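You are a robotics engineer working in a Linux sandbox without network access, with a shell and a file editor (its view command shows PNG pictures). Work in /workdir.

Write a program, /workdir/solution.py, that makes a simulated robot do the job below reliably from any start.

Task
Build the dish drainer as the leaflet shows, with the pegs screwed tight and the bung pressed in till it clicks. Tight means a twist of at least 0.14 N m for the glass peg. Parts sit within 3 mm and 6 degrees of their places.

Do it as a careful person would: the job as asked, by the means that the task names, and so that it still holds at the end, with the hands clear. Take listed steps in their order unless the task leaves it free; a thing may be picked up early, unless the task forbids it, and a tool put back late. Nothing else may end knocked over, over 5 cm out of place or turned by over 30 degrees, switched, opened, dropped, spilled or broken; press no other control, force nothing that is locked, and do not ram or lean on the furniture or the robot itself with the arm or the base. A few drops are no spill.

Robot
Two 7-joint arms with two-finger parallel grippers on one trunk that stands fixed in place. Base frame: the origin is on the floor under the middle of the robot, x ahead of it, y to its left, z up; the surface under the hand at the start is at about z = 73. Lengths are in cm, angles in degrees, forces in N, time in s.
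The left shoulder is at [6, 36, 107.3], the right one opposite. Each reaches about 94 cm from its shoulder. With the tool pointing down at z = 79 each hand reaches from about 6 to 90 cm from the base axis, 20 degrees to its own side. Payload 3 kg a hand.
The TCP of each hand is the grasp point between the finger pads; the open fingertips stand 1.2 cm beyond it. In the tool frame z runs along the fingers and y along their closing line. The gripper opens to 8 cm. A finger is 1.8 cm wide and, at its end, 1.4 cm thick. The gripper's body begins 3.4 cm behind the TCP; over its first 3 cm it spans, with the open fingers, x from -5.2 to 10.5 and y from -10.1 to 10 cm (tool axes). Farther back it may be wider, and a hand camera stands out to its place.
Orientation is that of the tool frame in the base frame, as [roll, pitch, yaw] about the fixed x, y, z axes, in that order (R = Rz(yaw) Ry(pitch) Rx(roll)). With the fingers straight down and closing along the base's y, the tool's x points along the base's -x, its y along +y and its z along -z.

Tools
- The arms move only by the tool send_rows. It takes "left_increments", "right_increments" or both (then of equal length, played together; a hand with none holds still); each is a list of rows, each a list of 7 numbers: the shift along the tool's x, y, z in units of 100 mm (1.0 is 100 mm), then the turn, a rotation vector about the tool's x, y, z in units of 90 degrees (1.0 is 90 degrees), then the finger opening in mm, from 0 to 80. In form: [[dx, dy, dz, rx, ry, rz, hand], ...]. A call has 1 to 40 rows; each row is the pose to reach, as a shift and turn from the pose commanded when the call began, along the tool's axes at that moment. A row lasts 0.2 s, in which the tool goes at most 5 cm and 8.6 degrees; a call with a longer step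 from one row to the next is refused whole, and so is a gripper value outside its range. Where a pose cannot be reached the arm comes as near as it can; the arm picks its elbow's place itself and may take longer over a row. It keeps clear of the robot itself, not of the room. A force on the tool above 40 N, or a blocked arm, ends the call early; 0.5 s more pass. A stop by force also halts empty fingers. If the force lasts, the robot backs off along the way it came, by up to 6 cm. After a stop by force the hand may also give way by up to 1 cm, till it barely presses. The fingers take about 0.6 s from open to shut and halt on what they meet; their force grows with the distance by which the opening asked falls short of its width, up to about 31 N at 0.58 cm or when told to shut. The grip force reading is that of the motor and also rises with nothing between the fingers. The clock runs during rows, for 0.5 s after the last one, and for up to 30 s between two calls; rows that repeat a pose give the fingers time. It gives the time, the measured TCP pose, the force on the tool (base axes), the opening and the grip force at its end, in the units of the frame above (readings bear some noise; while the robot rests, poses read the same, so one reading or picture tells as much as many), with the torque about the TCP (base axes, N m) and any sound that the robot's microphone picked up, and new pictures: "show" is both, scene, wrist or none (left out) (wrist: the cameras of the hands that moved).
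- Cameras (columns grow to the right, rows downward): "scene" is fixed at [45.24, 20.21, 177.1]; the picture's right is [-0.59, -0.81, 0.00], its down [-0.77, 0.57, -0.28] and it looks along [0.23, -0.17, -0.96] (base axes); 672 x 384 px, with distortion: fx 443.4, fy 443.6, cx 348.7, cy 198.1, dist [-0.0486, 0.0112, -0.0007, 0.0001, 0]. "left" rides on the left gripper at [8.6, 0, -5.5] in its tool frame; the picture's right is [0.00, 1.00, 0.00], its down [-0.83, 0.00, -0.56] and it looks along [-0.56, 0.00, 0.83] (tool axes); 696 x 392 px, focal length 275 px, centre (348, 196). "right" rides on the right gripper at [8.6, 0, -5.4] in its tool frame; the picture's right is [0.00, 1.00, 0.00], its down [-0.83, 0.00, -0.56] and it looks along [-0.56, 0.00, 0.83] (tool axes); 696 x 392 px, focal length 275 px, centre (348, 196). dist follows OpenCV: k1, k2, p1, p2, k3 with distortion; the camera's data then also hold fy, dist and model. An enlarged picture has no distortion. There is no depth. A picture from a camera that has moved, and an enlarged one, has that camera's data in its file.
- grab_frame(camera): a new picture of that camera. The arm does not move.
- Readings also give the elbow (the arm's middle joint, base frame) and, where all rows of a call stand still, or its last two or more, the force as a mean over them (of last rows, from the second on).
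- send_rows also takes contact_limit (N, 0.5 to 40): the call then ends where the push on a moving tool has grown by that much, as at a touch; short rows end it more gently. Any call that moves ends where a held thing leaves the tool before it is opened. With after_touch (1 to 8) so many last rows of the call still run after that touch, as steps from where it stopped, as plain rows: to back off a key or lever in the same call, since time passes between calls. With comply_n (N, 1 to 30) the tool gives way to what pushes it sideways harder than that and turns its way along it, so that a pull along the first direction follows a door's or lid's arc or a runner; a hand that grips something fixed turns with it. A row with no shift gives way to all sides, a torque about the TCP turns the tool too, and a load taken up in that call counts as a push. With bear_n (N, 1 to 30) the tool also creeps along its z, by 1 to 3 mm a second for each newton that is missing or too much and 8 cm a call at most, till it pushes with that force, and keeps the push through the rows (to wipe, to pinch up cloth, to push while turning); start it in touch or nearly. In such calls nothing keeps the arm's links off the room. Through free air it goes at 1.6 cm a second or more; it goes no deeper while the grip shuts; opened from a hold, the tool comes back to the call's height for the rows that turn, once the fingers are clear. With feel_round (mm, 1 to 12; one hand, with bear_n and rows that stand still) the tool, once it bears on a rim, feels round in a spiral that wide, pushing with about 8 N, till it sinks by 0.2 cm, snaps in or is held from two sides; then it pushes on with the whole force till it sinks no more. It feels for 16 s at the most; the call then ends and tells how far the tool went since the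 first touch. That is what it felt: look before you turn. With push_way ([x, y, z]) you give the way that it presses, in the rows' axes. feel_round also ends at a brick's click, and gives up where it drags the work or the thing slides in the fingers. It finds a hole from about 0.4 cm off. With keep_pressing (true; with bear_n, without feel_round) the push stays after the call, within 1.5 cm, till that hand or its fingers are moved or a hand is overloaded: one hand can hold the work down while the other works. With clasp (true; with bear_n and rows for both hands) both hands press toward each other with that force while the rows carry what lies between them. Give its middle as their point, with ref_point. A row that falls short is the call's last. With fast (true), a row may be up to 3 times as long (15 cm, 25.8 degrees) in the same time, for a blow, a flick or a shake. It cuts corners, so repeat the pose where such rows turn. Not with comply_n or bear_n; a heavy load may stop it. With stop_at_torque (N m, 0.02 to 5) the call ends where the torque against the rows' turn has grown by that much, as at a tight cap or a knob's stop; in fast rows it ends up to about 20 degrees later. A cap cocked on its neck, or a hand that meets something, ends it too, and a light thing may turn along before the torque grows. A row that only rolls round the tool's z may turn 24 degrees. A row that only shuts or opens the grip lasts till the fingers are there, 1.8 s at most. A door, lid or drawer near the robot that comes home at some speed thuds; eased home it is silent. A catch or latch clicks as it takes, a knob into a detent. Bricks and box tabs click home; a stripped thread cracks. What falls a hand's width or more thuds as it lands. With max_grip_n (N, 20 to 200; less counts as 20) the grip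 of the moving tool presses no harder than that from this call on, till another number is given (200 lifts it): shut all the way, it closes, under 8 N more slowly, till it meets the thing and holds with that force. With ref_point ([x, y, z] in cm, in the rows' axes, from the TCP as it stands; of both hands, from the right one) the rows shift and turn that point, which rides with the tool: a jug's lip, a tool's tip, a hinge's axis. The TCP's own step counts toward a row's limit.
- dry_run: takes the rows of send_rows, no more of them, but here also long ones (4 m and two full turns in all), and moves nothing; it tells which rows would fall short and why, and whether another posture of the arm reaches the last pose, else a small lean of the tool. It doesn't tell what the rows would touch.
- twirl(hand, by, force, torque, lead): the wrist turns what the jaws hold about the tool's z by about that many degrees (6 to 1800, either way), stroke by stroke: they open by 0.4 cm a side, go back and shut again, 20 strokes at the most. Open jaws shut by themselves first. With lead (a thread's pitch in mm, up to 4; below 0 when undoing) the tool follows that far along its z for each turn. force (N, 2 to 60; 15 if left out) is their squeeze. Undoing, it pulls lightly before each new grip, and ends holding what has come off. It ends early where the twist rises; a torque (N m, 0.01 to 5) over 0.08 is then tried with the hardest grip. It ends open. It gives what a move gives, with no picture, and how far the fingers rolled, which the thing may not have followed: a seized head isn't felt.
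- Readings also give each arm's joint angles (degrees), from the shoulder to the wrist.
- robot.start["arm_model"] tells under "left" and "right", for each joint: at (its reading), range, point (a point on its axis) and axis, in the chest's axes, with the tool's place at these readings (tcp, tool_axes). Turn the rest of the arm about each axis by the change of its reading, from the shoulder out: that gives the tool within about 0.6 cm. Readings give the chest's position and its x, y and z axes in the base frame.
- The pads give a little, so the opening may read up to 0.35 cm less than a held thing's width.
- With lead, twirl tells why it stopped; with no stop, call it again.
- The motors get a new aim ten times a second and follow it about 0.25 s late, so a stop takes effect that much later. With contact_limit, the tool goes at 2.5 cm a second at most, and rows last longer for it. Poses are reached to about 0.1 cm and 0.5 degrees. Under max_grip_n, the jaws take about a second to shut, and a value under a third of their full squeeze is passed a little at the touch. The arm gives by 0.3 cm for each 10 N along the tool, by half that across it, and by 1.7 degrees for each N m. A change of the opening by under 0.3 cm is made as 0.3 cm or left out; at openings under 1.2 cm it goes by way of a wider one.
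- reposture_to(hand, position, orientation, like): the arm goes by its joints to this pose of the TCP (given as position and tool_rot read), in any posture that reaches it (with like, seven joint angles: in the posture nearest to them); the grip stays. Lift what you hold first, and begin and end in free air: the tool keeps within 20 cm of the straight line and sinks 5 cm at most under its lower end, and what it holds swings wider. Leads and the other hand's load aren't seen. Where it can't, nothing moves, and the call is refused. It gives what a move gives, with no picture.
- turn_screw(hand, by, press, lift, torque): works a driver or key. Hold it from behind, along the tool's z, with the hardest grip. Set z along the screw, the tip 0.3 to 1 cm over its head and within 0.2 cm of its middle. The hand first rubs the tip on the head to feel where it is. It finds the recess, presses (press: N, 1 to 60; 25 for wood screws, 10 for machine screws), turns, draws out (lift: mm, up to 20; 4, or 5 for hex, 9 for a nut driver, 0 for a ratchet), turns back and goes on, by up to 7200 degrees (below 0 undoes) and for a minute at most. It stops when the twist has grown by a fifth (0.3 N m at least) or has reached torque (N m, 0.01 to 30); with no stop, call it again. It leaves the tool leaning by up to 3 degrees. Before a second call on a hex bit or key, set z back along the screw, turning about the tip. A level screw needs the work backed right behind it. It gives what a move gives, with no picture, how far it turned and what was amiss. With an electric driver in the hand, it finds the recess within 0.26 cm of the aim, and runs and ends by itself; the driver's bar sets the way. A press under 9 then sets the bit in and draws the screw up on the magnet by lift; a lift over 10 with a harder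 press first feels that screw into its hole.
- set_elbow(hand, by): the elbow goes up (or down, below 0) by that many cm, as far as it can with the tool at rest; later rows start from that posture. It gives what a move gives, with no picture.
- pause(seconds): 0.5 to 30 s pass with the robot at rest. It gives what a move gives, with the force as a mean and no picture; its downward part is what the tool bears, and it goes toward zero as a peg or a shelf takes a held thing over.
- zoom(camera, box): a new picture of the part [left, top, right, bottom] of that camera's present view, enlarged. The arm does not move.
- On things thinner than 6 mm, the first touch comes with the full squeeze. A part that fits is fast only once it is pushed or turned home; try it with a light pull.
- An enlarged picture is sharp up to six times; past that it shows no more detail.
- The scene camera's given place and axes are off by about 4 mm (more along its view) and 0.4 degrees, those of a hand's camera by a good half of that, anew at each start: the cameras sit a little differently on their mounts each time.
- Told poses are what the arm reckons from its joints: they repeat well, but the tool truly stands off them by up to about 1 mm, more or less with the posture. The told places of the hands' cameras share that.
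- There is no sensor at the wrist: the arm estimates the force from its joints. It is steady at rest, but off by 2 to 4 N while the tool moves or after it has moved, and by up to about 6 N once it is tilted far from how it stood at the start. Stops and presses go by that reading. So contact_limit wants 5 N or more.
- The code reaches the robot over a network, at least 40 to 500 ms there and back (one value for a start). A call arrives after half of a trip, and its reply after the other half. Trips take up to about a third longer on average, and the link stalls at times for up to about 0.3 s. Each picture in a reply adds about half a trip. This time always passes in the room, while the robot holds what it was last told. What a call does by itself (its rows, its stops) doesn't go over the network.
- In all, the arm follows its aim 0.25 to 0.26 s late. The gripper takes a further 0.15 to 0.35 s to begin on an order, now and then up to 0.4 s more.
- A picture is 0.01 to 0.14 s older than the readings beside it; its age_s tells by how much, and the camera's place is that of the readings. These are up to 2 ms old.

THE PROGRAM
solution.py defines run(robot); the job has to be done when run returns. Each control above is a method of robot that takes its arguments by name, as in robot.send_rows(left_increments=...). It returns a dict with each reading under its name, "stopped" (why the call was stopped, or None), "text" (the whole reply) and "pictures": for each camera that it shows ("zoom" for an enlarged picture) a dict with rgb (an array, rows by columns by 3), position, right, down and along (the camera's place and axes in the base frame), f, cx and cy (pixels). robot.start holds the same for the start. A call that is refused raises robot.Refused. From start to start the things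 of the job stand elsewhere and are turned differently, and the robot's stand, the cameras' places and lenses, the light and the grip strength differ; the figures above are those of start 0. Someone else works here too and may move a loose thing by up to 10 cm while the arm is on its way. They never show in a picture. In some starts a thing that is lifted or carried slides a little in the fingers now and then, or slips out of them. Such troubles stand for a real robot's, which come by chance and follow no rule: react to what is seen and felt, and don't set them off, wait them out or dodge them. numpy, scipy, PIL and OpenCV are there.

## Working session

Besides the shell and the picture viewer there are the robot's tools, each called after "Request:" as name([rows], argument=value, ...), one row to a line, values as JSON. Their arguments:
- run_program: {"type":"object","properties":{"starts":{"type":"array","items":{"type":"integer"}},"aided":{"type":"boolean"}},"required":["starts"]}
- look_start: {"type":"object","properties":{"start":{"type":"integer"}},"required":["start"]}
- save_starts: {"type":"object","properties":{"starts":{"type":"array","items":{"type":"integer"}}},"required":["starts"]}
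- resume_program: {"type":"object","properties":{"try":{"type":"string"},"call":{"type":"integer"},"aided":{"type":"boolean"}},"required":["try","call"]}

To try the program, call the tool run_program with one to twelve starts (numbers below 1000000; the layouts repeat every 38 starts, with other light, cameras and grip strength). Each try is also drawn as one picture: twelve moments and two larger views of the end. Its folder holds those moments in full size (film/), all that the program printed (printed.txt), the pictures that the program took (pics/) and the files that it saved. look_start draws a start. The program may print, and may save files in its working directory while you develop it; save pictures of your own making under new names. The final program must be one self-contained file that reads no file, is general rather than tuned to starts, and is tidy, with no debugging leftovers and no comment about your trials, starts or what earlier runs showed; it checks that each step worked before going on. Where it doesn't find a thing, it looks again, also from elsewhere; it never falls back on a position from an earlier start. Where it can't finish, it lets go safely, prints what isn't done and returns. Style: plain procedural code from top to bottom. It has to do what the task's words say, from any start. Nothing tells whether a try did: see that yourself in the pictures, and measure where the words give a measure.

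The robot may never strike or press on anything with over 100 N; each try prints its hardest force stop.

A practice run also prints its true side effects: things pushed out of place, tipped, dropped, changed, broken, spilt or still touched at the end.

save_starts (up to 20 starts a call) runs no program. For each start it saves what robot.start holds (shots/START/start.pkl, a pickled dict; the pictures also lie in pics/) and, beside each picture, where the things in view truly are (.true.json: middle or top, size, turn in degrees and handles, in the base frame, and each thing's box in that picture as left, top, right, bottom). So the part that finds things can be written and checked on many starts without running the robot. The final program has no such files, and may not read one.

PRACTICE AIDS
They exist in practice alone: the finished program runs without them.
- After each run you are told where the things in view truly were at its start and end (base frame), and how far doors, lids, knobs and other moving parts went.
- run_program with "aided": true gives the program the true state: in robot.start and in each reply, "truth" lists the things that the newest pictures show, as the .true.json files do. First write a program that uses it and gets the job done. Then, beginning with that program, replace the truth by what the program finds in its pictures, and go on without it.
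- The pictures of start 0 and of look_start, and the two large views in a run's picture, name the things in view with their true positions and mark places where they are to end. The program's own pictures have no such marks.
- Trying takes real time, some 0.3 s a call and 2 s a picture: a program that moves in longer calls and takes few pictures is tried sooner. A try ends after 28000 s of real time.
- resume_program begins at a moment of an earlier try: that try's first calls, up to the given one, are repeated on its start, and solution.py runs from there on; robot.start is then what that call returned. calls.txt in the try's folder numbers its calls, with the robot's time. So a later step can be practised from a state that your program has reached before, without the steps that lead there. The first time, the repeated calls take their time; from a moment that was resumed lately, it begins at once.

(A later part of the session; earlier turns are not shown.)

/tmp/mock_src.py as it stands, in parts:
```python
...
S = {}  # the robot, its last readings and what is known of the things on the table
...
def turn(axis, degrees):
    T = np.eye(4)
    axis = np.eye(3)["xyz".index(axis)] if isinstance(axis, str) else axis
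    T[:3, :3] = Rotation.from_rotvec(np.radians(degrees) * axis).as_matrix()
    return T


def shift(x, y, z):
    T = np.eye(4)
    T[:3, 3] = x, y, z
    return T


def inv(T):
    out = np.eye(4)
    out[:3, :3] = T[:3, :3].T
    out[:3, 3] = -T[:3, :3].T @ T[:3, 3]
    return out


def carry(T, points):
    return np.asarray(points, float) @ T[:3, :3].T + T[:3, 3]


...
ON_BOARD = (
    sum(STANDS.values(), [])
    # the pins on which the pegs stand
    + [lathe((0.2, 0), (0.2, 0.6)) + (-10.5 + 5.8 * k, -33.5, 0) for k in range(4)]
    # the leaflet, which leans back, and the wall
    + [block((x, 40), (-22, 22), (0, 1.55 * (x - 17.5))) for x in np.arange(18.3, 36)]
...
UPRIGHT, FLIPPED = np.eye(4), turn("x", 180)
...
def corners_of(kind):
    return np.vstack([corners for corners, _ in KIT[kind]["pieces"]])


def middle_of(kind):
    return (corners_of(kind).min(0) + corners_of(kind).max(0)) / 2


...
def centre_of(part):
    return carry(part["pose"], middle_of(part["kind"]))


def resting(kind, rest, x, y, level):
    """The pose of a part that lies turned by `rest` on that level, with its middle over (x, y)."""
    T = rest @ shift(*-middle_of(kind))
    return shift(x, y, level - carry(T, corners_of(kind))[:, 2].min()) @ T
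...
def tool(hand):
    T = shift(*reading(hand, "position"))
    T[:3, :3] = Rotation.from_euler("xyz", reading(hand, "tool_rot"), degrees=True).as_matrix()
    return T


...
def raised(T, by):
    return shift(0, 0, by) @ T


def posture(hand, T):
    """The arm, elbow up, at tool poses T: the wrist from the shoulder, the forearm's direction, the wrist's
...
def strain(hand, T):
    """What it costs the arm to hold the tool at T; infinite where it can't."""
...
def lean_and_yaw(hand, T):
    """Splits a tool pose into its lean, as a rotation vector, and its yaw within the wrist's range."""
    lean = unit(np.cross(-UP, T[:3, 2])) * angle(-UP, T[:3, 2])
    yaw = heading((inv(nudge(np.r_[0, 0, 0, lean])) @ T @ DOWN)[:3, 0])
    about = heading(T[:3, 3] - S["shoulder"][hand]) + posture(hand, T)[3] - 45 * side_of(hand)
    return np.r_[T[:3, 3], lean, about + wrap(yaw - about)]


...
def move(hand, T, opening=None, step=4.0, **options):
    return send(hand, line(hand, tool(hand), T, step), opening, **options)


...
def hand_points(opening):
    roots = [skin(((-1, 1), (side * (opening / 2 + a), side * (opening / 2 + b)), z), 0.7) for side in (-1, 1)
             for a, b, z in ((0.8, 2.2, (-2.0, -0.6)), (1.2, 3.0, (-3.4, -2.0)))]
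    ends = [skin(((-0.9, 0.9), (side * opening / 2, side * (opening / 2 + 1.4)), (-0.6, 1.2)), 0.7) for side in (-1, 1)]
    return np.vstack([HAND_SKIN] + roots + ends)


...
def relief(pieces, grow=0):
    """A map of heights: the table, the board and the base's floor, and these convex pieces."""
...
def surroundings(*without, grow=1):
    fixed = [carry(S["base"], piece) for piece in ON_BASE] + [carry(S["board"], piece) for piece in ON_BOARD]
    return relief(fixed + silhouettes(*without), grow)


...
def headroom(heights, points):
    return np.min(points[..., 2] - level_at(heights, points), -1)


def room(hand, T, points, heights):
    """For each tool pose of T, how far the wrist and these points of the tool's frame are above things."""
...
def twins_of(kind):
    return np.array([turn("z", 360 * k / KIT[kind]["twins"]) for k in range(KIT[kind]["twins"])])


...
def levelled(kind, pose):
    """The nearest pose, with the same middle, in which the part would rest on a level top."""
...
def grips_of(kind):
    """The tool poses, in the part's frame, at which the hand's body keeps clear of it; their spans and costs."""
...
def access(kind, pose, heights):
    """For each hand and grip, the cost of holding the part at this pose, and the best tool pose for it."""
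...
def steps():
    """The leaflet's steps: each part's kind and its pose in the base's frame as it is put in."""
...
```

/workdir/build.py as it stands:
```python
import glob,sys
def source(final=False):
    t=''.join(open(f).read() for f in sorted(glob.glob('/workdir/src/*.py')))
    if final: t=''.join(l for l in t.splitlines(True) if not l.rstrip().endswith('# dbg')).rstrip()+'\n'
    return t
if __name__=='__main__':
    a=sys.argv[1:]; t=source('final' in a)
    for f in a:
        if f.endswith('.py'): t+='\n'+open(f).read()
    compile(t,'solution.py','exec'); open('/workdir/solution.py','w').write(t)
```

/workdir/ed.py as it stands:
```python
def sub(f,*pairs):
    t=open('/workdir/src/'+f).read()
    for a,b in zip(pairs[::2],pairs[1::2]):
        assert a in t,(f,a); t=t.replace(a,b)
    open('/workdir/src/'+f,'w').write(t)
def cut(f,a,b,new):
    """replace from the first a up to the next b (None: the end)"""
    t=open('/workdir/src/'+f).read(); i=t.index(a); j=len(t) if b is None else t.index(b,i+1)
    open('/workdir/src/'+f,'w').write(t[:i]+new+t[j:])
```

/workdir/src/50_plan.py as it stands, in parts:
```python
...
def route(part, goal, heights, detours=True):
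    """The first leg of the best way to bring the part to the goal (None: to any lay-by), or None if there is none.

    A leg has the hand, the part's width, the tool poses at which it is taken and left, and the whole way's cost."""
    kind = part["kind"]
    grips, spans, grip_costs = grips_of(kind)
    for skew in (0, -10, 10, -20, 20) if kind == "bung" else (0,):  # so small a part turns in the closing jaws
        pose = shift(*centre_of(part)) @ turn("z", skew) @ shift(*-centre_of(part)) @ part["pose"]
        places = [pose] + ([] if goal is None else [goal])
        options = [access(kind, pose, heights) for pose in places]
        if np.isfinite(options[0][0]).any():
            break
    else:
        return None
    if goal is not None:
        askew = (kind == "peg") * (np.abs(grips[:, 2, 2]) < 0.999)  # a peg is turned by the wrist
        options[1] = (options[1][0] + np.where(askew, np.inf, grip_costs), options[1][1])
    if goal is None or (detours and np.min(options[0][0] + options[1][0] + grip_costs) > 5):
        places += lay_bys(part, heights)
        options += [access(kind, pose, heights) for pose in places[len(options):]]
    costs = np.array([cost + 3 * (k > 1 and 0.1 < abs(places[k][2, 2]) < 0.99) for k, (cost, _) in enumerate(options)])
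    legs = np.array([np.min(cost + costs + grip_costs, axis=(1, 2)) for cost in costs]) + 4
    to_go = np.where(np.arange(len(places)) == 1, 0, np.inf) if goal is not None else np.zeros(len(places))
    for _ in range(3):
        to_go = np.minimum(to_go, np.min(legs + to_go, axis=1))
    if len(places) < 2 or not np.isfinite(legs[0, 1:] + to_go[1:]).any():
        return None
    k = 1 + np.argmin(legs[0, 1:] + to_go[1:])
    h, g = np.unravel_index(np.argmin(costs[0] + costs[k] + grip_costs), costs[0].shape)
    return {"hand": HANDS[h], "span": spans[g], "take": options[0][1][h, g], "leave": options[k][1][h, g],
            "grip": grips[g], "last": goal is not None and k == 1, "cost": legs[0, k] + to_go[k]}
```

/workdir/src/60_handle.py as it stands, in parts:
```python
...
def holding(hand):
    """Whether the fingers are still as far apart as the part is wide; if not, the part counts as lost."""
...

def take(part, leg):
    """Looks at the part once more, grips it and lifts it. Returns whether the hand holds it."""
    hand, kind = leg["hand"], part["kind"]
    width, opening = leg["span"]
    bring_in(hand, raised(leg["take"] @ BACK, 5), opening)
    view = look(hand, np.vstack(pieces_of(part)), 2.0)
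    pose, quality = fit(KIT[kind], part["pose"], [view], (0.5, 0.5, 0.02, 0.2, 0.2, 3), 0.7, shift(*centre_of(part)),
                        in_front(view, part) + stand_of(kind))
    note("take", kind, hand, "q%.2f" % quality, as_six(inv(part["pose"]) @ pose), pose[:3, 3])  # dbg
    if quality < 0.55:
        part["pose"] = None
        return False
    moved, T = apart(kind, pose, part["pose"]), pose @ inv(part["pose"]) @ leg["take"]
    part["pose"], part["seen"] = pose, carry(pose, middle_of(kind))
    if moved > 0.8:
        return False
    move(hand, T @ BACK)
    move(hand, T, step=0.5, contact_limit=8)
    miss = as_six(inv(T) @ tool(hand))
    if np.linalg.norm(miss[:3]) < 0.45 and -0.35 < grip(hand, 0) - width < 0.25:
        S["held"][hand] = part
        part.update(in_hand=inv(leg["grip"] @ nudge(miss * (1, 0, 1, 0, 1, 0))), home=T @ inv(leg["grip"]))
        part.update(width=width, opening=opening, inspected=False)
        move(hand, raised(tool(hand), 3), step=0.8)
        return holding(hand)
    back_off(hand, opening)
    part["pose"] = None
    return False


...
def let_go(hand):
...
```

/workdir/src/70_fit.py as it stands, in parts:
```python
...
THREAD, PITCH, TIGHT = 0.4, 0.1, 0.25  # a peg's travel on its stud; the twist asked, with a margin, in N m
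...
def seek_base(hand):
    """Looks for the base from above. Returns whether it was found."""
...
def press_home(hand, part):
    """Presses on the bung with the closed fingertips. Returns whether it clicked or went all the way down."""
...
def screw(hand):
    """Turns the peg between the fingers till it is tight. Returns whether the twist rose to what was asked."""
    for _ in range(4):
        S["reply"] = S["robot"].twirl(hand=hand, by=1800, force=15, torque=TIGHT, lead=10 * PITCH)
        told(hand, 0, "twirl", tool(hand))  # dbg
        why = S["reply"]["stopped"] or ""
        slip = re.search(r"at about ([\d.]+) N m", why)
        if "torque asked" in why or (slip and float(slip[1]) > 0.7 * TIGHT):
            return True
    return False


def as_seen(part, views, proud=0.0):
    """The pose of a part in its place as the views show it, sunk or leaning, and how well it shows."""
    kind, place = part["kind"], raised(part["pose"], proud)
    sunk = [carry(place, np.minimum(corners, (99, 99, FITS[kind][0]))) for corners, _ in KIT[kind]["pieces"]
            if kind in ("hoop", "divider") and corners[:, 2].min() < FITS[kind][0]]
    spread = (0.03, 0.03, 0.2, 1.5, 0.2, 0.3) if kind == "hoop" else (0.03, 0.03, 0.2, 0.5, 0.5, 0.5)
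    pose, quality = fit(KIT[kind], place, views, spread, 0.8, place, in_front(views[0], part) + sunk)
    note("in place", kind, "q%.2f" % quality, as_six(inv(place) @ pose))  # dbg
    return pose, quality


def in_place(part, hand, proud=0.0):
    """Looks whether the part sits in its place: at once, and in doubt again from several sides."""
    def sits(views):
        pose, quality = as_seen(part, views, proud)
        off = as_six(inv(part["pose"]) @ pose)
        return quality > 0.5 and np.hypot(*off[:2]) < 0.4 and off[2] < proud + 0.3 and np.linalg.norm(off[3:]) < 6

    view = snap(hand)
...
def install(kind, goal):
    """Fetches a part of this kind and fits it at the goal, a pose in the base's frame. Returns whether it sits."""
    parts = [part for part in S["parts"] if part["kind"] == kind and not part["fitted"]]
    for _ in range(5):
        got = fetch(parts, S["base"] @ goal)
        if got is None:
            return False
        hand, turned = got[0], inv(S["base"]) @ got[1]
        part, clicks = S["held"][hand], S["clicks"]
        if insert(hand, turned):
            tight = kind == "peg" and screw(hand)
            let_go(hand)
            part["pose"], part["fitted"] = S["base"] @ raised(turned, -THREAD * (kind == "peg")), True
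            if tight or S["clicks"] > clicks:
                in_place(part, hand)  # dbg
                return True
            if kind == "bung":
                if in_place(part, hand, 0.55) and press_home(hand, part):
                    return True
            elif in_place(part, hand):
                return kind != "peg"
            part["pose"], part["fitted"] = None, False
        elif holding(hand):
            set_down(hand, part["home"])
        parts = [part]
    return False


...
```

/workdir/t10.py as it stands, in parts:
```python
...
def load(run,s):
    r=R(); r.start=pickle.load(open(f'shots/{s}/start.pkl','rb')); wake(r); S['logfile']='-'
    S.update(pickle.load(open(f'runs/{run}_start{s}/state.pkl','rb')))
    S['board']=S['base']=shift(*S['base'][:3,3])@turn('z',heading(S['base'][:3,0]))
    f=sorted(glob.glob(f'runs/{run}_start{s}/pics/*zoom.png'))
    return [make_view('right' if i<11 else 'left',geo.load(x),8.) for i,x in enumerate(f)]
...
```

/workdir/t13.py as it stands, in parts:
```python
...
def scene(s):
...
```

View /workdir/runs/016_start19/d0325.jpg

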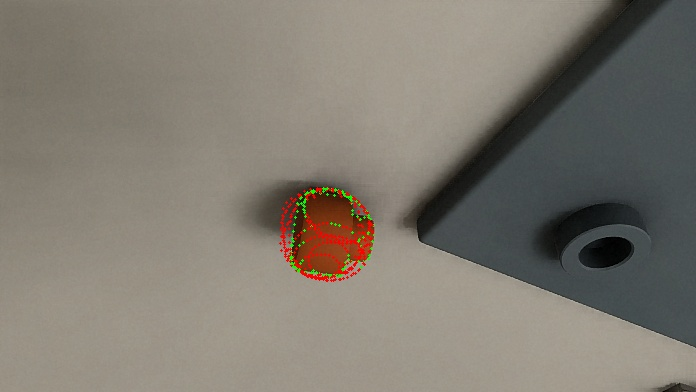

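```bash
cd /workdir; cat src/90_dbg.py src/91_dev.py; cat t10.py | head -30; cat > t41.py <<'E'
from t13 import *
import pickle
scene(19)
cp=pickle.load(open('runs/016_start19/cp_s10.pkl','rb'))
print(cp.keys())
for k in ('parts','base','board'): S[k]=cp[k]
p=[p for p in S['parts'] if p['kind']=='bung'][0]
print(p['pose'].round(2))
H=surroundings(p)
grips,spans,gc=grips_of('bung')
for skew in (0,-10,10,-20,20,-30,30):
    pose=shift(*centre_of(p))@turn('z',skew)@shift(*-centre_of(p))@p['pose']
    tools=(pose@twins_of('bung'))[None]@grips[:,None]
    T=tools.reshape(-1,4,4); op=np.repeat(spans[:,1],24)
    st=strain('right',T); ok=np.isfinite(st)&(T[:,2,2]<-.45)&(np.abs(T[:,2,1])<.5)
    print(skew,ok.sum())
    if ok.any():
        fr=np.array([room('right',t[None],hand_points(o),H)[0] for t,o in zip(T[ok],op[ok])])
        for i in np.argsort(-fr)[:4]:
            print('   ',fr[i].round(2),op[ok][i],lean_and_yaw('right',T[ok][i]).round(1),st[ok][i].round(1),[np.round(x,1) for x in posture('right',T[ok][i])])
E
python3 t41.py
```

```text
import os, pickle, time, traceback  # dbg
np.set_printoptions(precision=2, suppress=True, linewidth=220)  # dbg
def note(*a):  # dbg
    if S.get("logfile") == "-": return print(*a)  # dbg
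    with open(S.get("logfile", "log.txt"), "a") as f: print(S.get("reply", {}).get("time_s", ""), "#%d" % S.get("calls", 0), *a, file=f)  # dbg
def draw(view, pairs, T):  # dbg
    im = view.setdefault("dbg", np.ascontiguousarray(np.clip(view["rgb"] * 190 / S["white"][view["hand"]][1], 0, 255).astype(np.uint8)[:, :, ::-1]))  # dbg
    for p, r in zip(project(view, carry(T, pairs[0])), misses(view, pairs, T)):  # dbg
        cv2.circle(im, (int(round(p[0])), int(round(p[1]))), 1, (0, 255, 0) if abs(r) < 1.5 else (0, 0, 255), -1)  # dbg
    if "tag" in view: cv2.imwrite(view["tag"] + ".jpg", im)  # dbg
def keep(view):  # dbg
    S["calls"] = S.get("calls", 0) + 1; S["pics"] = S.get("pics", 2) + 1  # dbg
    view["tag"] = "d%04d" % S["calls"]; note("pic", view["hand"], view["tag"], "f%.0f" % view["f"], "w", view["width"])  # dbg
def told(hand, n, options, A):  # dbg
    S["calls"] = S.get("calls", 0) + 1; r = S["reply"]; T = tool(hand)  # dbg
    more = " | ".join(l for l in r["text"].split("\n") if not l.startswith(("left_", "right_", "chest", "time_s", "stops so far", "force stops so", "hardest press")) and "joints allow" not in l)  # dbg
    if isinstance(options, dict): options = " ".join("%s=%s" % (k[:7], v) for k, v in options.items() if k != "push_way")  # dbg
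    note("  ", hand[0], n, T[:3, 3], "y%.0f t%.0f" % (heading(-T[:3, 0]), angle(-UP, T[:3, 2])), "e", T[:3, 3] - A[:3, 3], Rotation.from_matrix(T[:3, :3] @ A[:3, :3].T).as_rotvec(degrees=True).round(1), "F", reading(hand, "contact_force"), "T", reading(hand, "torque"), "w", reading(hand, "width"), "q", np.r_[reading(hand, "joint angles"), reading(hand, "elbow")].round(0).astype(int), options or "", more)  # dbg
def checkpoint(name):  # dbg
    note("CHECKPOINT", name, "call", S["calls"])  # dbg
    pickle.dump({k: v for k, v in S.items() if k not in ("robot", "reply", "grips")}, open("cp_%s.pkl" % name, "wb"))  # dbg
def restore(robot, blob):  # dbg
    import base64, zlib  # dbg
    S.update(pickle.loads(zlib.decompress(base64.b64decode(blob))), robot=robot, reply=robot.start, grips={})  # dbg
import build,glob,json,pickle,mont,geo,sys,time
exec(build.source())
class R: pass
def load(run,s):
    r=R(); r.start=pickle.load(open(f'shots/{s}/start.pkl','rb')); wake(r); S['logfile']='-'
    S.update(pickle.load(open(f'runs/{run}_start{s}/state.pkl','rb')))
    S['board']=S['base']=shift(*S['base'][:3,3])@turn('z',heading(S['base'][:3,0]))
    f=sorted(glob.glob(f'runs/{run}_start{s}/pics/*zoom.png'))
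    return [make_view('right' if i<11 else 'left',geo.load(x),8.) for i,x in enumerate(f)]
def truth(s):
    T={}
    for c in ('scene','left','right'):
        d=json.load(open(f'shots/{s}/pics/000_{c}.true.json'))
        for t in d['things']: T[(t['name'],tuple(t['centre']))]=t
    return list(T.values())
if __name__=='__main__':
  for s in map(int,sys.argv[1:]):
    V=load('007',s); tr=truth(s); S['logfile']='/dev/null'; t0=time.time(); out=[]
    for kinds,views in ((('rail','peg','bung'),V[7:9]),(('bung',),V[9:11]),(('holder','hoop','divider'),V[17:19])):
        known=[]
        for kind in kinds:
            for k in range(KIT[kind]['count']):
                T=find(kind,views,known)
                if T is None: out.append(kind+' MISSING'); continue
                p={'kind':kind,'pose':T}; known.append(p); c=centre_of(p)
                t=min((t for t in tr if kind in t['name']),key=lambda t:np.linalg.norm(c-t['centre']))
                e=c-t['centre']; tl=angle(UP,T[:3,2])
                bad=np.abs(e).max()>.35 or abs(tl-t['tilt'])>4
                out.append((kind+' %s t%.0f/%d'%(e,tl,t['tilt'])) if bad else '%s %.2f'%(kind[:2],np.linalg.norm(e[:2])))
    print(s,'%.0fs'%(time.time()-t0),'; '.join(out))
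dict_keys(['opening', 'shoulder', 'told_mount', 'mount', 'white', 'focal', 'held', 'parts', 'clicks', 'mapped', 'board', 'base', 'calls', 'pics'])
[[ -0.     0.94   0.34  92.75]
 [ -0.     0.34  -0.94 -36.06]
 [ -1.    -0.    -0.    74.21]
 [  0.     0.     0.     1.  ]]
0 72
    -0.54 3.0 [ 92.5 -36.8  75.    2.6 -30.7   0.  107.6] 4.4 [array([ 68.4,  -0.6, -18.9]), array([ 0.8, -0. , -0.6]), np.float64(23.3), np.float64(68.5)]
    -0.54 3.0 [ 92.5 -36.8  75.    2.6 -30.7   0.  -72.4] 4.1 [array([ 68.4,  -0.6, -18.9]), array([ 0.8, -0. , -0.6]), np.float64(23.3), np.float64(-111.5)]
    -0.64 3.0 [ 92.6 -37.   74.9   2.6 -30.7   0.  -72.4] 4.4 [array([ 68.5,  -0.9, -19. ]), array([ 0.8, -0. , -0.6]), np.float64(24.1), np.float64(-111.4)]
    -0.64 3.0 [ 92.6 -37.   74.9   2.6 -30.7   0.  107.6] 4.6 [array([ 68.5,  -0.9, -19. ]), array([ 0.8, -0. , -0.6]), np.float64(24.1), np.float64(68.6)]
-10 22
    -0.36 3.0 [ 92.5 -36.8  75.1   5.  -29.5   0.   99.6] 4.4 [array([ 68.8,  -0.9, -18.4]), array([ 0.8, -0. , -0.6]), np.float64(26.3), np.float64(64.1)]
    -0.36 3.0 [ 92.5 -36.8  75.1   5.  -29.5   0.  -80.4] 4.3 [array([ 68.8,  -0.9, -18.4]), array([ 0.8, -0. , -0.6]), np.float64(26.3), np.float64(-115.9)]
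    -0.39 3.0 [ 92.7 -38.   75.2  -2.8 -30.7   0.   97.6] 4.5 [array([ 68.6,  -1.6, -18.8]), array([ 0.8, -0. , -0.6]), np.float64(24.1), np.float64(50.2)]
    -0.39 3.0 [ 92.7 -38.   75.2  -2.8 -30.7   0.  -82.4] 4.8 [array([ 68.6,  -1.6, -18.8]), array([ 0.8, -0. , -0.6]), np.float64(24.1), np.float64(-129.8)]
10 130
    -0.54 3.0 [ 92.4 -36.9  75.    7.9 -29.8   0.  117.6] 4.5 [array([ 68.7,  -1.1, -18.4]), array([ 0.8, -0. , -0.6]), np.float64(26.5), np.float64(87.0)]
    -0.54 3.0 [ 92.4 -36.9  75.    7.9 -29.8   0.  -62.4] 4.1 [array([ 68.7,  -1.1, -18.4]), array([ 0.8, -0. , -0.6]), np.float64(26.5), np.float64(-93.0)]
    -0.64 3.0 [ 92.9 -38.   75.2   0.8 -33.2   0.  115.6] 4.9 [array([ 68.3,  -1.5, -19.5]), array([ 0.8, -0. , -0.6]), np.float64(20.5), np.float64(75.1)]
    -0.64 3.0 [ 92.9 -38.   75.2   0.8 -33.2   0.  -64.4] 4.6 [array([ 68.3,  -1.5, -19.5]), array([ 0.8, -0. , -0.6]), np.float64(20.5), np.float64(-104.9)]
-20 8
    -0.36 3.0 [ 92.6 -38.1  75.1  -0.2 -30.    0.  -90.4] 4.9 [array([ 68.6,  -1.7, -18.6]), array([ 0.8, -0. , -0.6]), np.float64(25.0), np.float64(-133.1)]
    -0.36 3.0 [ 92.6 -38.1  75.1  -0.2 -30.    0.   89.6] 4.4 [array([ 68.6,  -1.7, -18.6]), array([ 0.8, -0. , -0.6]), np.float64(25.0), np.float64(46.9)]
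    -0.45 3.4 [ 92.6 -37.1  75.   -0.2 -30.    0.  179.6] 5.6 [array([ 68.7,  -0.9, -18.7]), array([ 0.8, -0. , -0.6]), np.float64(25.2), np.float64(135.6)]
    -0.98 3.0 [ 92.6 -36.7  75.1  -0.2 -30.    0.   89.6] 4.4 [array([ 68.6,  -0.6, -18.6]), array([ 0.8, -0. , -0.6]), np.float64(24.9), np.float64(45.1)]
20 130
    0.01 3.0 [ 92.9 -37.3  75.4 -27.5 -38.    0.  123.4] 4.0 [array([ 68.4,   1.5, -19.4]), array([ 0.8,  0. , -0.6]), np.float64(29.4), np.float64(38.9)]
    -0.54 3.6 [ 92.8 -36.9  74.9 -27.5 -38.    0.  123.4] 4.0 [array([ 68.3,   1.9, -19.9]), array([ 0.8,  0. , -0.6]), np.float64(29.5), np.float64(38.6)]
    -0.54 3.0 [ 92.8 -36.9  74.9 -27.5 -38.    0.  123.4] 4.0 [array([ 68.3,   1.9, -19.9]), array([ 0.8,  0. , -0.6]), np.float64(29.5), np.float64(38.6)]
    -0.59 3.0 [ 92.5 -36.5  74.6 -21.1 -34.    0.  124.5] 4.3 [array([ 68.5,   1.3, -19.2]), array([ 0.8,  0. , -0.6]), np.float64(28.0), np.float64(46.5)]
-30 36
    -0.65 3.0 [ 92.6 -36.9  75.2  10.2 -31.6   0.  -96.4] 4.2 [array([ 68.5,  -1.1, -18.6]), array([ 0.8, -0. , -0.6]), np.float64(24.7), np.float64(-122.1)]
    -0.65 3.0 [ 92.6 -36.9  75.2  10.2 -31.6   0.   83.6] 4.3 [array([ 68.5,  -1.1, -18.6]), array([ 0.8, -0. , -0.6]), np.float64(24.7), np.float64(57.9)]
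    -0.83 3.6 [ 92.6 -37.1  75.1  10.2 -31.6   0.   83.6] 4.5 [array([ 68.6,  -1.3, -18.8]), array([ 0.8, -0. , -0.6]), np.float64(25.1), np.float64(57.9)]
    -0.83 3.6 [ 92.6 -37.1  75.1  10.2 -31.6   0.  -96.4] 4.4 [array([ 68.6,  -1.3, -18.8]), array([ 0.8, -0. , -0.6]), np.float64(25.1), np.float64(-122.1)]
30 128
    0.23 3.0 [ 93.1 -37.5  75.4 -14.8 -37.1   0.  134.5] 4.8 [array([ 68.1,  -1. , -19.8]), array([ 0.8, -0. , -0.6]), np.float64(19.9), np.float64(62.8)]
    0.01 3.0 [ 93.  -37.4  75.4 -20.5 -42.2   0.  133.4] 4.1 [array([ 67.2,   0.1, -21.3]), array([ 0.8,  0. , -0.6]), np.float64(19.5), np.float64(58.0)]
    -0.03 3.0 [ 93.  -37.4  75.2 -14.8 -37.1   0.  134.5] 4.9 [array([ 68.1,  -0.9, -20. ]), array([ 0.8, -0. , -0.6]), np.float64(20.0), np.float64(62.7)]
    -0.11 3.6 [ 93.  -37.4  75.2 -14.8 -37.1   0.  134.5] 4.9 [array([ 68.1,  -0.9, -20. ]), array([ 0.8, -0. , -0.6]), np.float64(20.0), np.float64(62.7)]
```

```bash
cd /workdir; cat > t42.py <<'E'
from t13 import *
scene(19); S['logfile']='/dev/null'
S['parts']=[]
def cover(Bx,By,skews):
    S['board']=shift(Bx,By,74); S['base']=shift(Bx-(4.6 if Bx>75 else 0),By,74)
    H=surroundings(); G=relief([carry(S['board'],p) for p in ON_BOARD])
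    rng=np.random.default_rng(0)
    for y in (-24,-28,-32,-36,-39.5,-41,-43,-47,-53):
        row=[]
        for x in (8,12,14,15.5,17.3,18,19,20):
            c=''
            for rest in (UPRIGHT,FLIPPED)+tuple(turn('z',a)@turn('y',90) for a in (0,30,60,90,120,150)):
                lv=74 if (x<16 and y>-38) else 73
                pose=resting('bung',rest,Bx+x,By+y,lv)
                if headroom(G,carry(pose,corners_of('bung')))<-.05: c+=' '; continue
                m=carry(pose,middle_of('bung'))
                for k,skew in enumerate(skews):
                    P=shift(*m)@turn('z',skew)@shift(*-m)@pose
                    if np.isfinite(access('bung',P,H)[0]).any(): c+=str(abs(skew)//10) if skew else '.'; break
                    if abs(pose[2,2])>.9: c+='X'; break
                else: c+='X'
            row.append(c)
        print('%6.1f'%y,'|'.join(row),flush=True)
if __name__=='__main__':
    t0=time.time()
    cover(float(sys.argv[1]),float(sys.argv[2]),(0,-10,10,-20,20,-30,30,-40,40)); print(time.time()-t0)
E
(timeout 550 python3 t42.py 76.5 3.5 > /tmp/a.txt &  timeout 550 python3 t42.py 71.5 -6.5 > /tmp/b.txt; wait); cat /tmp/a.txt /tmp/b.txt
```

```text
 -24.0 ........|........|........|...1412.|XXXXXX  |XXXXXXXX|XXXXXXXX|XXXXXXXX
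 -28.0 ........|........|........|........|XXXXXX  |XXXXXXXX|XXXXXXXX|XXXXXXXX
 -32.0 ........|        |        |.......1|.X14XX  |XXXXXXXX|XXXXXXXX|XXXXXXXX
 -36.0 ........|... .. .|.... 2. |...1....|...3XX  |.XXXXXX3|XXXXXXXX|XXXXXXXX
 -39.5 ........|.X..2...|.X.2X2..|.X.3X3..|...3XX2.|.XXXXXX3|XXXXXXXX|XXXXXXXX
 -41.0 ........|........|.....2..|....23..|.X.3XX2.|.XXXXX41|XXXXXXXX|XXXXXXXX
 -43.0 ........|........|........|........|.X.3XX2.|.XXXXX41|XXXXXXXX|XXXXXXXX
 -47.0 ........|........|........|........|.X14XX3.|XXXXXXX2|XXXXXXXX|XXXXXXXX
 -53.0 ..1.....|..1.1...|..1212..|..14X3..|XXXXXXXX|XXXXXXXX|XXXXXXXX|XXXXXXXX
48.89929413795471
 -24.0 ........|........|........|........|        |.XXXXXXX|XXXXXXXX|XXXXXXXX
 -28.0 ........|........|........|........|        |....2.21|.......2|......12
 -32.0 ........|        |        |........|        |....2.21|.....2..|........
 -36.0 ........|... .. .|.... .. |........|        |....2.2.|.....1..|........
 -39.5 ........|....1...|....2...|....2...|........|....1...|........|....1...
 -41.0 ........|........|........|........|........|........|........|....1...
 -43.0 ........|........|........|........|........|........|........|........
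 -47.0 ........|........|........|........|........|........|........|...143..
 -53.0 ........|..1.....|..1.....|..1.1...|..1212..|..14X2..|..3XX41.|.XXXXX3.
44.113105058670044
```

```bash
cd /workdir; cat ed.py; cat e11.py; cat efull.py; cat mock.py | head -70
```

```text
def sub(f,*pairs):
    t=open('/workdir/src/'+f).read()
    for a,b in zip(pairs[::2],pairs[1::2]):
        assert a in t,(f,a); t=t.replace(a,b)
    open('/workdir/src/'+f,'w').write(t)
def cut(f,a,b,new):
    """replace from the first a up to the next b (None: the end)"""
    t=open('/workdir/src/'+f).read(); i=t.index(a); j=len(t) if b is None else t.index(b,i+1)
    open('/workdir/src/'+f,'w').write(t[:i]+new+t[j:])
def lean_of(hand, hoop):
    view = snap(hand); pose, q = as_seen(hoop, [view])
    return pose, np.degrees(np.arcsin(pose[1, 2]))
def wait(hand, t):
    S['reply'] = S['robot'].pause(seconds=t); told(hand, 0, 'pause', tool(hand))
def fix(hand, hoop, pose, how):
    up = facing(carry(hoop['pose'], (0, 0, 8.23 + 0.5)), heading(S['base'][:3, 0]))
    off = (pose @ inv(hoop['pose']) @ up - up)[:3, 3] * (1, 1, 0); way = -unit(off)
    leaning = shift(*off) @ up
    move(hand, raised(leaning, 1.6), 1.25); line_up(hand, raised(leaning, 1.6)); move(hand, leaning, step=0.3, contact_limit=6)
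    z = tool(hand)[2, 3] - up[2, 3]
    if how == 'cage':
        grip(hand, 0.8); move(hand, up, step=0.1); grip(hand, 1.6)
    else:
        move(hand, shift(*0.2 * way) @ up, step=0.1); move(hand, up, step=0.1)
    back_off(hand); grip(hand, 2.0)
    return z
def run(robot):
    try:
        wake(robot); get_ready(); checkpoint('ready'); draw_nearer()
        st = steps()
        for kind, goal in st[:2]: note('STEP', kind, install(kind, goal))
        goal = st[8][1]; note('STEP', install('hoop', goal)); checkpoint('h')
        hoop = [p for p in S['parts'] if p['kind'] == 'hoop' and p['fitted']][0]; hand = 'left'
        goal = inv(S['base']) @ hoop['pose']
        pose, lean = lean_of(hand, hoop); rng = np.random.default_rng(int(S['base'][0, 3] * 1000)); nd = int(rng.integers(2))
        for v in np.concatenate([rng.permutation(5) for _ in range(6)]):
            up = facing(carry(hoop['pose'], (0, 0, 8.23 + 0.3)), heading(S['base'][:3, 0]))
            leaning = shift(*(pose @ inv(hoop['pose']) @ up - up)[:3, 3] * (1, 1, 0)) @ up
            move(hand, leaning @ BACK, 2.0); move(hand, leaning, step=0.5, contact_limit=8)
            w = grip(hand, 0)
            if w < 0.3: note('MISSED'); back_off(hand, 2.0); break
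            move(hand, raised(up, 0.3), step=0.3); move(hand, raised(up, 3), step=0.8)
            hoop.update(in_hand=inv(up) @ hoop['pose'], width=0.57, opening=2.0, fitted=False); S['held'][hand] = hoop
            if not insert(hand, goal): note('NOT IN'); break
            ws = []
            for o in ((0.8,), (0.95,), (1.25, 0.8), (), ())[v]:
                ws.append(grip(hand, o)); wait(hand, 0.5)
            let_go(hand); hoop['pose'], hoop['fitted'] = S['base'] @ goal, True
            pose, lean = lean_of(hand, hoop)
            note('RES', min(v, 3), 'w %.2f z %.2f' % (w, (ws or [0])[-1]), 'lean %.2f' % lean)
            if abs(lean) > 1.2:
                how = ('cage', 'side')[nd % 2]; nd += 1
                z = fix(hand, hoop, pose, how)
                pose, l3 = lean_of(hand, hoop)
                note('DRAG', how, '%.2f z %.2f => %.2f' % (lean, z, l3))
        park('left')
    except Exception:
        note(traceback.format_exc()); print(traceback.format_exc()[-200:])
_run=run
def run(robot):
    try: _run(robot)
    except Exception:
        note(traceback.format_exc()); print(traceback.format_exc()[-200:])
"""smoke test of the control flow: python3 mock.py START [extra.py]; vision is stubbed by the truth"""
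import sys,os,build,json,pickle,time
s=int(sys.argv[1]); G={}
src=build.source()+('\n'+open(sys.argv[2]).read() if len(sys.argv)>2 else '')
open('/tmp/mock_src.py','w').write(src)
exec(compile(src,'/tmp/mock_src.py','exec'),G); globals().update(G)
import t13
t13.scene(s); TRUE=[dict(p) for p in t13.S['parts']]; B=t13.S['base'].copy()
start=pickle.load(open(f'/workdir/shots/{s}/start.pkl','rb'))
os.makedirs('/tmp/mock',exist_ok=True); os.chdir('/tmp/mock'); open('log.txt','w')
class Robot:
    class Refused(Exception): pass
    def __init__(s):
        s.start=start; s.r=dict(start); s.t=0; s.T={}; s.w={h:8. for h in HANDS}; s.held={}; s.mount={}
        for h in HANDS:
            T=shift(*start[h+'_position']); T[:3,:3]=Rotation.from_euler('xyz',start[h+'_tool_rot'],degrees=True).as_matrix(); s.T[h]=T
            s.mount[h]=inv(T)@camera_pose(start['pictures'][h])
    def reply(s,stopped=None,**k):
        r=dict(s.r,time_s=round(s.t,1),stopped=stopped,text=s.__dict__.pop('text',''),**k)
        for h in HANDS:
            r[h+'_position']=list(s.T[h][:3,3]); r[h+'_tool_rot']=list(Rotation.from_matrix(s.T[h][:3,:3]).as_euler('xyz',degrees=True)); r[h+'_width']=s.w[h]
        return r
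    def send_rows(s,left_increments=None,right_increments=None,**o):
        stopped=None
        for h,rows in (('left',left_increments),('right',right_increments)):
            if not rows: continue
            json.dumps([rows,o]); assert 1<=len(rows)<=40; A=s.T[h]; k=3 if o.get('fast') else 1
            for row in rows:
                T=A@nudge(np.array(row[:6])*(10,10,10,90,90,90)); d=as_six(inv(s.T[h])@T)
                assert np.linalg.norm(d[:3])<=5*k and (np.linalg.norm(d[3:])<=8.6*k or (abs(d[5])<=24 and np.hypot(d[3],d[4])<.01)),('step',d)
                assert 0<=row[6]<=80
                s.T[h]=T; s.t+=.2
                if not np.isfinite(G['strain'](h,T)) and 'base' in G['S']: G['note']('MOCK: strained',h,T[:3,3])
            w=rows[-1][6]/10
            if h in s.held:
                p,I,pw=s.held[h]; p['pose']=s.T[h]@I
                if w>pw:
                    del s.held[h]
                    if p['kind']=='bung': p['pose']=levelled('bung',p['pose'])
                else: w=pw
            elif w<.1:
                for p in TRUE:
                    q=carry(inv(s.T[h])@p['pose'],np.vstack([filling(p['kind'])]*1)); q=q[(abs(q[:,0])<1.3)&(abs(q[:,2]-.3)<1.2)&(abs(q[:,1])<s.w[h]/2)]
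                    if len(q):
                        pw=min((x[2] for x in HOLDS[p['kind']]),key=lambda x:abs(x-2*abs(q[:,1]).max()-.05)); s.held[h]=(p,inv(s.T[h])@p['pose'],pw); w=pw; break
            s.w[h]=w
        s.t+=.7
        if o.get('contact_limit')==27: s.text='heard: snap'
        if 'stop_at_torque' in o: stopped='torque'
        return s.reply(stopped)
    def zoom(s,camera,box):
        assert all(isinstance(b,int) for b in box) and 0<=box[0]<box[2]<=696 and 0<=box[1]<box[3]<=392,box
        C=s.T[camera]@s.mount[camera]; k=696/(box[2]-box[0]); s.t+=.3
        return s.reply(pictures={'zoom':{'rgb':np.full((392,696,3),120,np.uint8),'position':C[:3,3],'right':C[:3,0],'down':C[:3,1],'along':C[:3,2],'f':275*k,'cx':(348-box[0])*k,'cy':(196-box[1])*k}})
    def twirl(s,**k): s.t+=50; s.w[k['hand']]=2.6; s.held.pop(k['hand'],0); return s.reply('torque asked')
    def set_elbow(s,**k): return s.reply()
    def pause(s,seconds): s.t+=seconds; return s.reply()
real_fit=G['fit']
def fit(shape,T,views,*a,**k):
    real_fit(shape,T,views,*a,**k); return T,.95
def find(kind,views,known=(),near=None):
    for p in TRUE:
        c=centre_of(p)
        if p['kind']==kind and (near is None or np.linalg.norm(c[:2]-near[:2])<near[2]) and not any(q['kind']==kind and np.linalg.norm(centre_of(q)-c)<1 for q in known) and not any(p is v[0] for v in R.held.values()): return p['pose'].copy()
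G.update(fit=fit,find=find,find_base=lambda *a:(G['S']['base'] if G['S']['mapped'] else B).copy(),calibrate=lambda *a:(B.copy(),.99),draw=lambda *a:0)
R=Robot(); t0=time.time(); G['run'](R)
print('sim %.0f s, calls %d, cpu %.0f s'%(R.t,G['S']['calls'],time.time()-t0), 'strained rows:',open('log.txt').read().count('MOCK'))
```

View /workdir/runs/016_start3/film/10_308s.png

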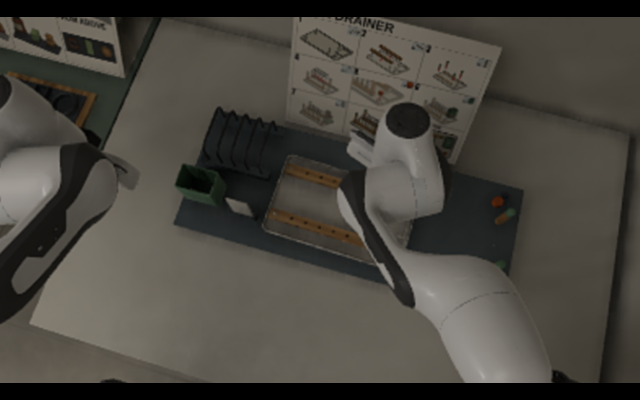

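```bash
cd /workdir; for k in peg bung rail holder divider; do echo $k; grep -h "in place $k" runs/01[3-6]_start*/log.txt | sed 's/.*in place//' | tr -d '[]' | awk '{printf "%s/%s ", substr($2,2), $5}' | fold -w 220; echo; done; grep -h "base q" runs/016_start*/log.txt | grep -v find | sed 's/.*base q//' | awk '{print substr($1,1,3)}' | sort | uniq -c
```

```text
peg
0.77/-0.11 0.68/-0.16 0.82/-0.16 0.83/-0.12 0.82/-0.12 0.79/-0.12 0.81/-0.15 0.86/-0.13 0.77/-0.07 0.73/-0.09 0.84/-0.14 0.81/-0.12 0.82/-0.08 0.79/-0.05 0.78/-0.15 0.84/-0.11 0.84/-0.1 0.54/-0.12 0.84/-0.14 0.73/-0.19 0
.79/-0.09 0.75/-0.11 0.65/-0.14 0.72/-0.16 0.76/-0.1 0.76/-0.15 0.76/-0.1 0.81/-0.13 0.73/-0.15 0.84/-0.11 0.81/0.01 0.79/-0.13 0.82/-0.11 0.86/-0.12 0.73/-0.09 0.79/-0.17 0.79/-0.13 0.84/-0.14 0.75/-0.07 0.80/-0.11 0.75
/-0.15 0.71/-0.14 0.73/-0.13 0.71/-0.1 0.82/-0.1 0.73/-0.13 0.78/-0.19 0.75/-0.19 0.73/-0.13 0.83/-0.11 0.79/-0.04 0.83/-0.16 0.74/-0.08 0.84/-0.11 0.69/-0.11 0.79/-0.15 0.70/-0.5 0.82/-0.09 0.71/-0.06 0.72/-0.13 0.78/-0
.12 0.69/-0.19 0.70/-0.44 0.80/-0.15 0.73/-0.19 0.05/0.46 0.72/-0.16 0.81/-0.09 0.67/-0.05 0.86/-0.1 0.82/-0.04 0.81/-0.18 0.83/-0.16 0.77/-0.12 0.69/-0.32 0.75/-0.16 0.77/-0.09 0.78/-0.12 0.82/-0.15 0.81/-0.14 0.79/-0.0
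4 
bung
0.80/0.06 0.87/0.04 0.77/0.07 0.83/0.07 0.70/0.07 0.42/0.14 0.73/0.04 0.88/0.2 0.53/0.11 0.67/0.16 0.79/0.08 0.84/0.01 0.91/-0.39 0.76/-0.16 0.78/0.11 0.84/0.07 0.57/0.11 0.52/0.28 0.75/0.21 0.76/0.06 0.76/0.12 
rail
0.96/-0.06 0.98/0. 0.97/-0.03 0.96/0. 0.94/-0.09 0.98/-0.01 0.89/-0.01 0.97/-0.08 0.99/0. 0.95/-0.08 0.94/0.01 0.92/-0.07 0.98/0.01 0.94/0.01 0.98/0. 0.90/-0.06 0.98/0.01 0.94/-0.05 0.96/-0.08 0.97/-0.05 0.83/-0.03 0.95/
-0.01 0.98/0.04 0.95/-0.04 0.98/-0.01 0.88/-0.09 0.00/0. 0.00/0. 0.05/0.25 0.12/-0.04 0.98/-0.02 0.96/0.03 0.90/0.04 0.97/-0.03 0.90/-0.01 0.00/-0. 0.72/-0.12 0.92/-0.07 0.92/-0.06 0.98/-0.01 0.94/0.05 0.98/-0.03 0.97/-0
.03 0.98/-0.07 0.98/0.01 0.95/-0.03 0.95/0.01 0.91/-0.07 0.00/0. 0.88/0.06 0.92/-0.02 0.72/-0.12 0.94/0.02 0.96/-0. 0.95/-0.02 0.97/-0. 0.89/0. 0.97/-0.04 0.89/-0.09 0.93/-0. 0.93/0.03 0.98/0. 0.97/-0.02 0.98/-0. 0.97/-0
.07 0.00/0. 0.87/-0.06 0.92/-0.06 0.91/-0.01 0.95/-0.03 0.98/-0. 0.88/-0.06 0.96/0.01 0.92/0.03 0.99/0.01 0.92/0.01 0.99/-0.02 0.90/-0.12 0.99/-0.07 0.98/-0.02 0.94/0.03 0.98/-0.08 0.98/-0.05 0.95/-0.09 0.94/-0.03 0.95/0
.01 0.97/-0.02 0.96/-0.07 0.98/0.04 0.91/-0.06 0.98/-0. 0.96/-0. 0.97/-0.04 0.94/0. 0.97/-0. 
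holder
0.79/-0.06 0.75/-0.08 0.84/-0.15 0.75/-0.13 0.64/-0.19 0.83/-0.09 0.80/-0.2 0.70/-0.12 0.78/-0.05 0.66/-0.24 0.65/0.02 0.78/-0.04 0.69/-0.19 0.74/0.02 0.80/-0.02 0.75/-0.08 
divider
1.00/-0.05 1.00/-0.16 1.00/-0.14 0.93/-0.09 1.00/-0.16 1.00/-0.12 0.87/-0.01 0.87/-0.1 0.93/-0.27 0.80/0.05 1.00/0.11 0.93/-0.05 0.93/0.11 1.00/-0.14 0.88/-0.03 1.00/-0.13 
      1 0.0
      1 0.1
      2 0.2
      1 0.3
      1 0.5
      2 0.6
      9 0.7
     15 0.8
    134 0.9
    213 1.0
```

```bash
cd /workdir; python3 - <<'E'
from ed import *
sub('60_handle.py','def take(part, leg):','def take(part, leg, lift=3):',
 'move(hand, raised(tool(hand), 3), step=0.8)\n        return holding(hand)','move(hand, raised(tool(hand), lift), step=0.8)\n        return holding(hand)')
sub('70_fit.py','''        if "torque asked" in why or (slip and float(slip[1]) > 0.7 * TIGHT):
            return True
    return False
''','''        if "torque asked" in why or (slip and float(slip[1]) > 0.7 * TIGHT):
            return True
        if "nothing" in why:
            break
    return False


def screw_again(peg):
    """Grips a peg anew where it stands on its stud and turns it on. Returns whether it is tight."""
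    place = inv(S["base"]) @ peg["pose"]
    for _ in range(3):
        leg = route(peg, peg["pose"], surroundings(peg), False)
        if leg is None:
            break
        tight = take(peg, leg, 0) and screw(leg["hand"])
        if leg["hand"] in S["held"]:
            let_go(leg["hand"])
        peg["pose"] = S["base"] @ place
        if tight:
            return True
        seek_base(leg["hand"])
    return False
''',
'''            if kind == "bung":
                if in_place(part, hand, 0.55) and press_home(hand, part):
                    return True
            elif in_place(part, hand):
                return kind != "peg"
''','''            if in_place(part, hand, {"peg": 0.25, "bung": 0.55}.get(kind, 0)):
                if kind == "peg":
                    return screw_again(part)
                if kind != "bung" or press_home(hand, part):
                    return True
''')
cut('50_plan.py','    for skew in (0, -10','    if goal is not None:\n        askew','''    skews = sorted(range(-40, 41, 10), key=abs) if kind == "bung" else (0,)  # so small a part can be taken askew
    for skew in skews:
        pose = shift(*centre_of(part)) @ turn("z", skew) @ shift(*-centre_of(part)) @ part["pose"]
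        places = [pose] + ([] if goal is None else [goal])
        options = [access(kind, pose, heights) for pose in places]
        if np.isfinite(options[0][0]).any():
            break
    else:
        return None
''')
sub('50_plan.py','''        askew = (kind == "peg") * (np.abs(grips[:, 2, 2]) < 0.999)  # a peg is turned by the wrist
        options[1] = (options[1][0] + np.where(askew, np.inf, grip_costs), options[1][1])
    if goal is None or (detours and np.min(options[0][0] + options[1][0] + grip_costs) > 5):''',
'''        slanted = (kind == "peg") * (np.abs(grips[:, 2, 2]) < 0.999)  # a peg is turned by the wrist
        options[1] = (options[1][0] + np.where(slanted, np.inf, grip_costs), options[1][1])
    if goal is None or (detours and (skew or np.min(options[0][0] + options[1][0] + grip_costs) > 5)):''',
'''    to_go = np.where(''','''    if skew and goal is not None:
        legs[0, 1] = np.inf
    to_go = np.where(''',
'''"span": spans[g], "take"''','''"span": spans[g] + (0.007 * abs(skew), 0), "take"''')
E
sed -n '/^def route/,$p' src/50_plan.py; cat > t41.py <<'E'
from t13 import *
scene(19)
cp=pickle.load(open('runs/016_start19/cp_s10.pkl','rb'))
for k in ('parts','base','board'): S[k]=cp[k]
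p=[p for p in S['parts'] if p['kind']=='bung'][0]
goal=S['base']@steps()[11][1]
for k in range(5):
    t0=time.time(); leg=route(p,goal,surroundings(p))
    print(leg['hand'],leg['cost'],leg['span'],lean_and_yaw(leg['hand'],leg['take']),lean_and_yaw(leg['hand'],leg['leave']),time.time()-t0)
    if leg['last']: break
    p['pose']=levelled('bung',leg['leave']@inv(leg['grip'])); print(p['pose'][:3,2])
E
python3 t41.py
```

```text
def route(part, goal, heights, detours=True):
    """The first leg of the best way to bring the part to the goal (None: to any lay-by), or None if there is none.

    A leg has the hand, the part's width, the tool poses at which it is taken and left, and the whole way's cost."""
    kind = part["kind"]
    grips, spans, grip_costs = grips_of(kind)
    skews = sorted(range(-40, 41, 10), key=abs) if kind == "bung" else (0,)  # so small a part can be taken askew
    for skew in skews:
        pose = shift(*centre_of(part)) @ turn("z", skew) @ shift(*-centre_of(part)) @ part["pose"]
        places = [pose] + ([] if goal is None else [goal])
        options = [access(kind, pose, heights) for pose in places]
        if np.isfinite(options[0][0]).any():
            break
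    else:
        return None
    if goal is not None:
        slanted = (kind == "peg") * (np.abs(grips[:, 2, 2]) < 0.999)  # a peg is turned by the wrist
        options[1] = (options[1][0] + np.where(slanted, np.inf, grip_costs), options[1][1])
    if goal is None or (detours and (skew or np.min(options[0][0] + options[1][0] + grip_costs) > 5)):
        places += lay_bys(part, heights)
        options += [access(kind, pose, heights) for pose in places[len(options):]]
    costs = np.array([cost + 3 * (k > 1 and 0.1 < abs(places[k][2, 2]) < 0.99) for k, (cost, _) in enumerate(options)])
    legs = np.array([np.min(cost + costs + grip_costs, axis=(1, 2)) for cost in costs]) + 4
    if skew and goal is not None:
        legs[0, 1] = np.inf
    to_go = np.where(np.arange(len(places)) == 1, 0, np.inf) if goal is not None else np.zeros(len(places))
    for _ in range(3):
        to_go = np.minimum(to_go, np.min(legs + to_go, axis=1))
    if len(places) < 2 or not np.isfinite(legs[0, 1:] + to_go[1:]).any():
        return None
    k = 1 + np.argmin(legs[0, 1:] + to_go[1:])
    h, g = np.unravel_index(np.argmin(costs[0] + costs[k] + grip_costs), costs[0].shape)
    return {"hand": HANDS[h], "span": spans[g] + (0.007 * abs(skew), 0), "take": options[0][1][h, g], "leave": options[k][1][h, g],
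            "grip": grips[g], "last": goal is not None and k == 1, "cost": legs[0, k] + to_go[k]}
right 45.09510547412847 [2.61 3.  ] [ 93.07 -37.49  75.42 -14.84 -37.1    0.   134.49] [ 55.16  -4.72  75.41 -37.88 -12.78   0.    84.88] 18.508458614349365
[-0. -1. -0.]
right 20.99794662818848 [2.4 3.6] [55.48 -4.99 75.18 37.5   0.   -0.   90.  ] [ 66.58  -9.4   76.37  45.43  26.32  -0.   -59.91] 15.277095794677734
```

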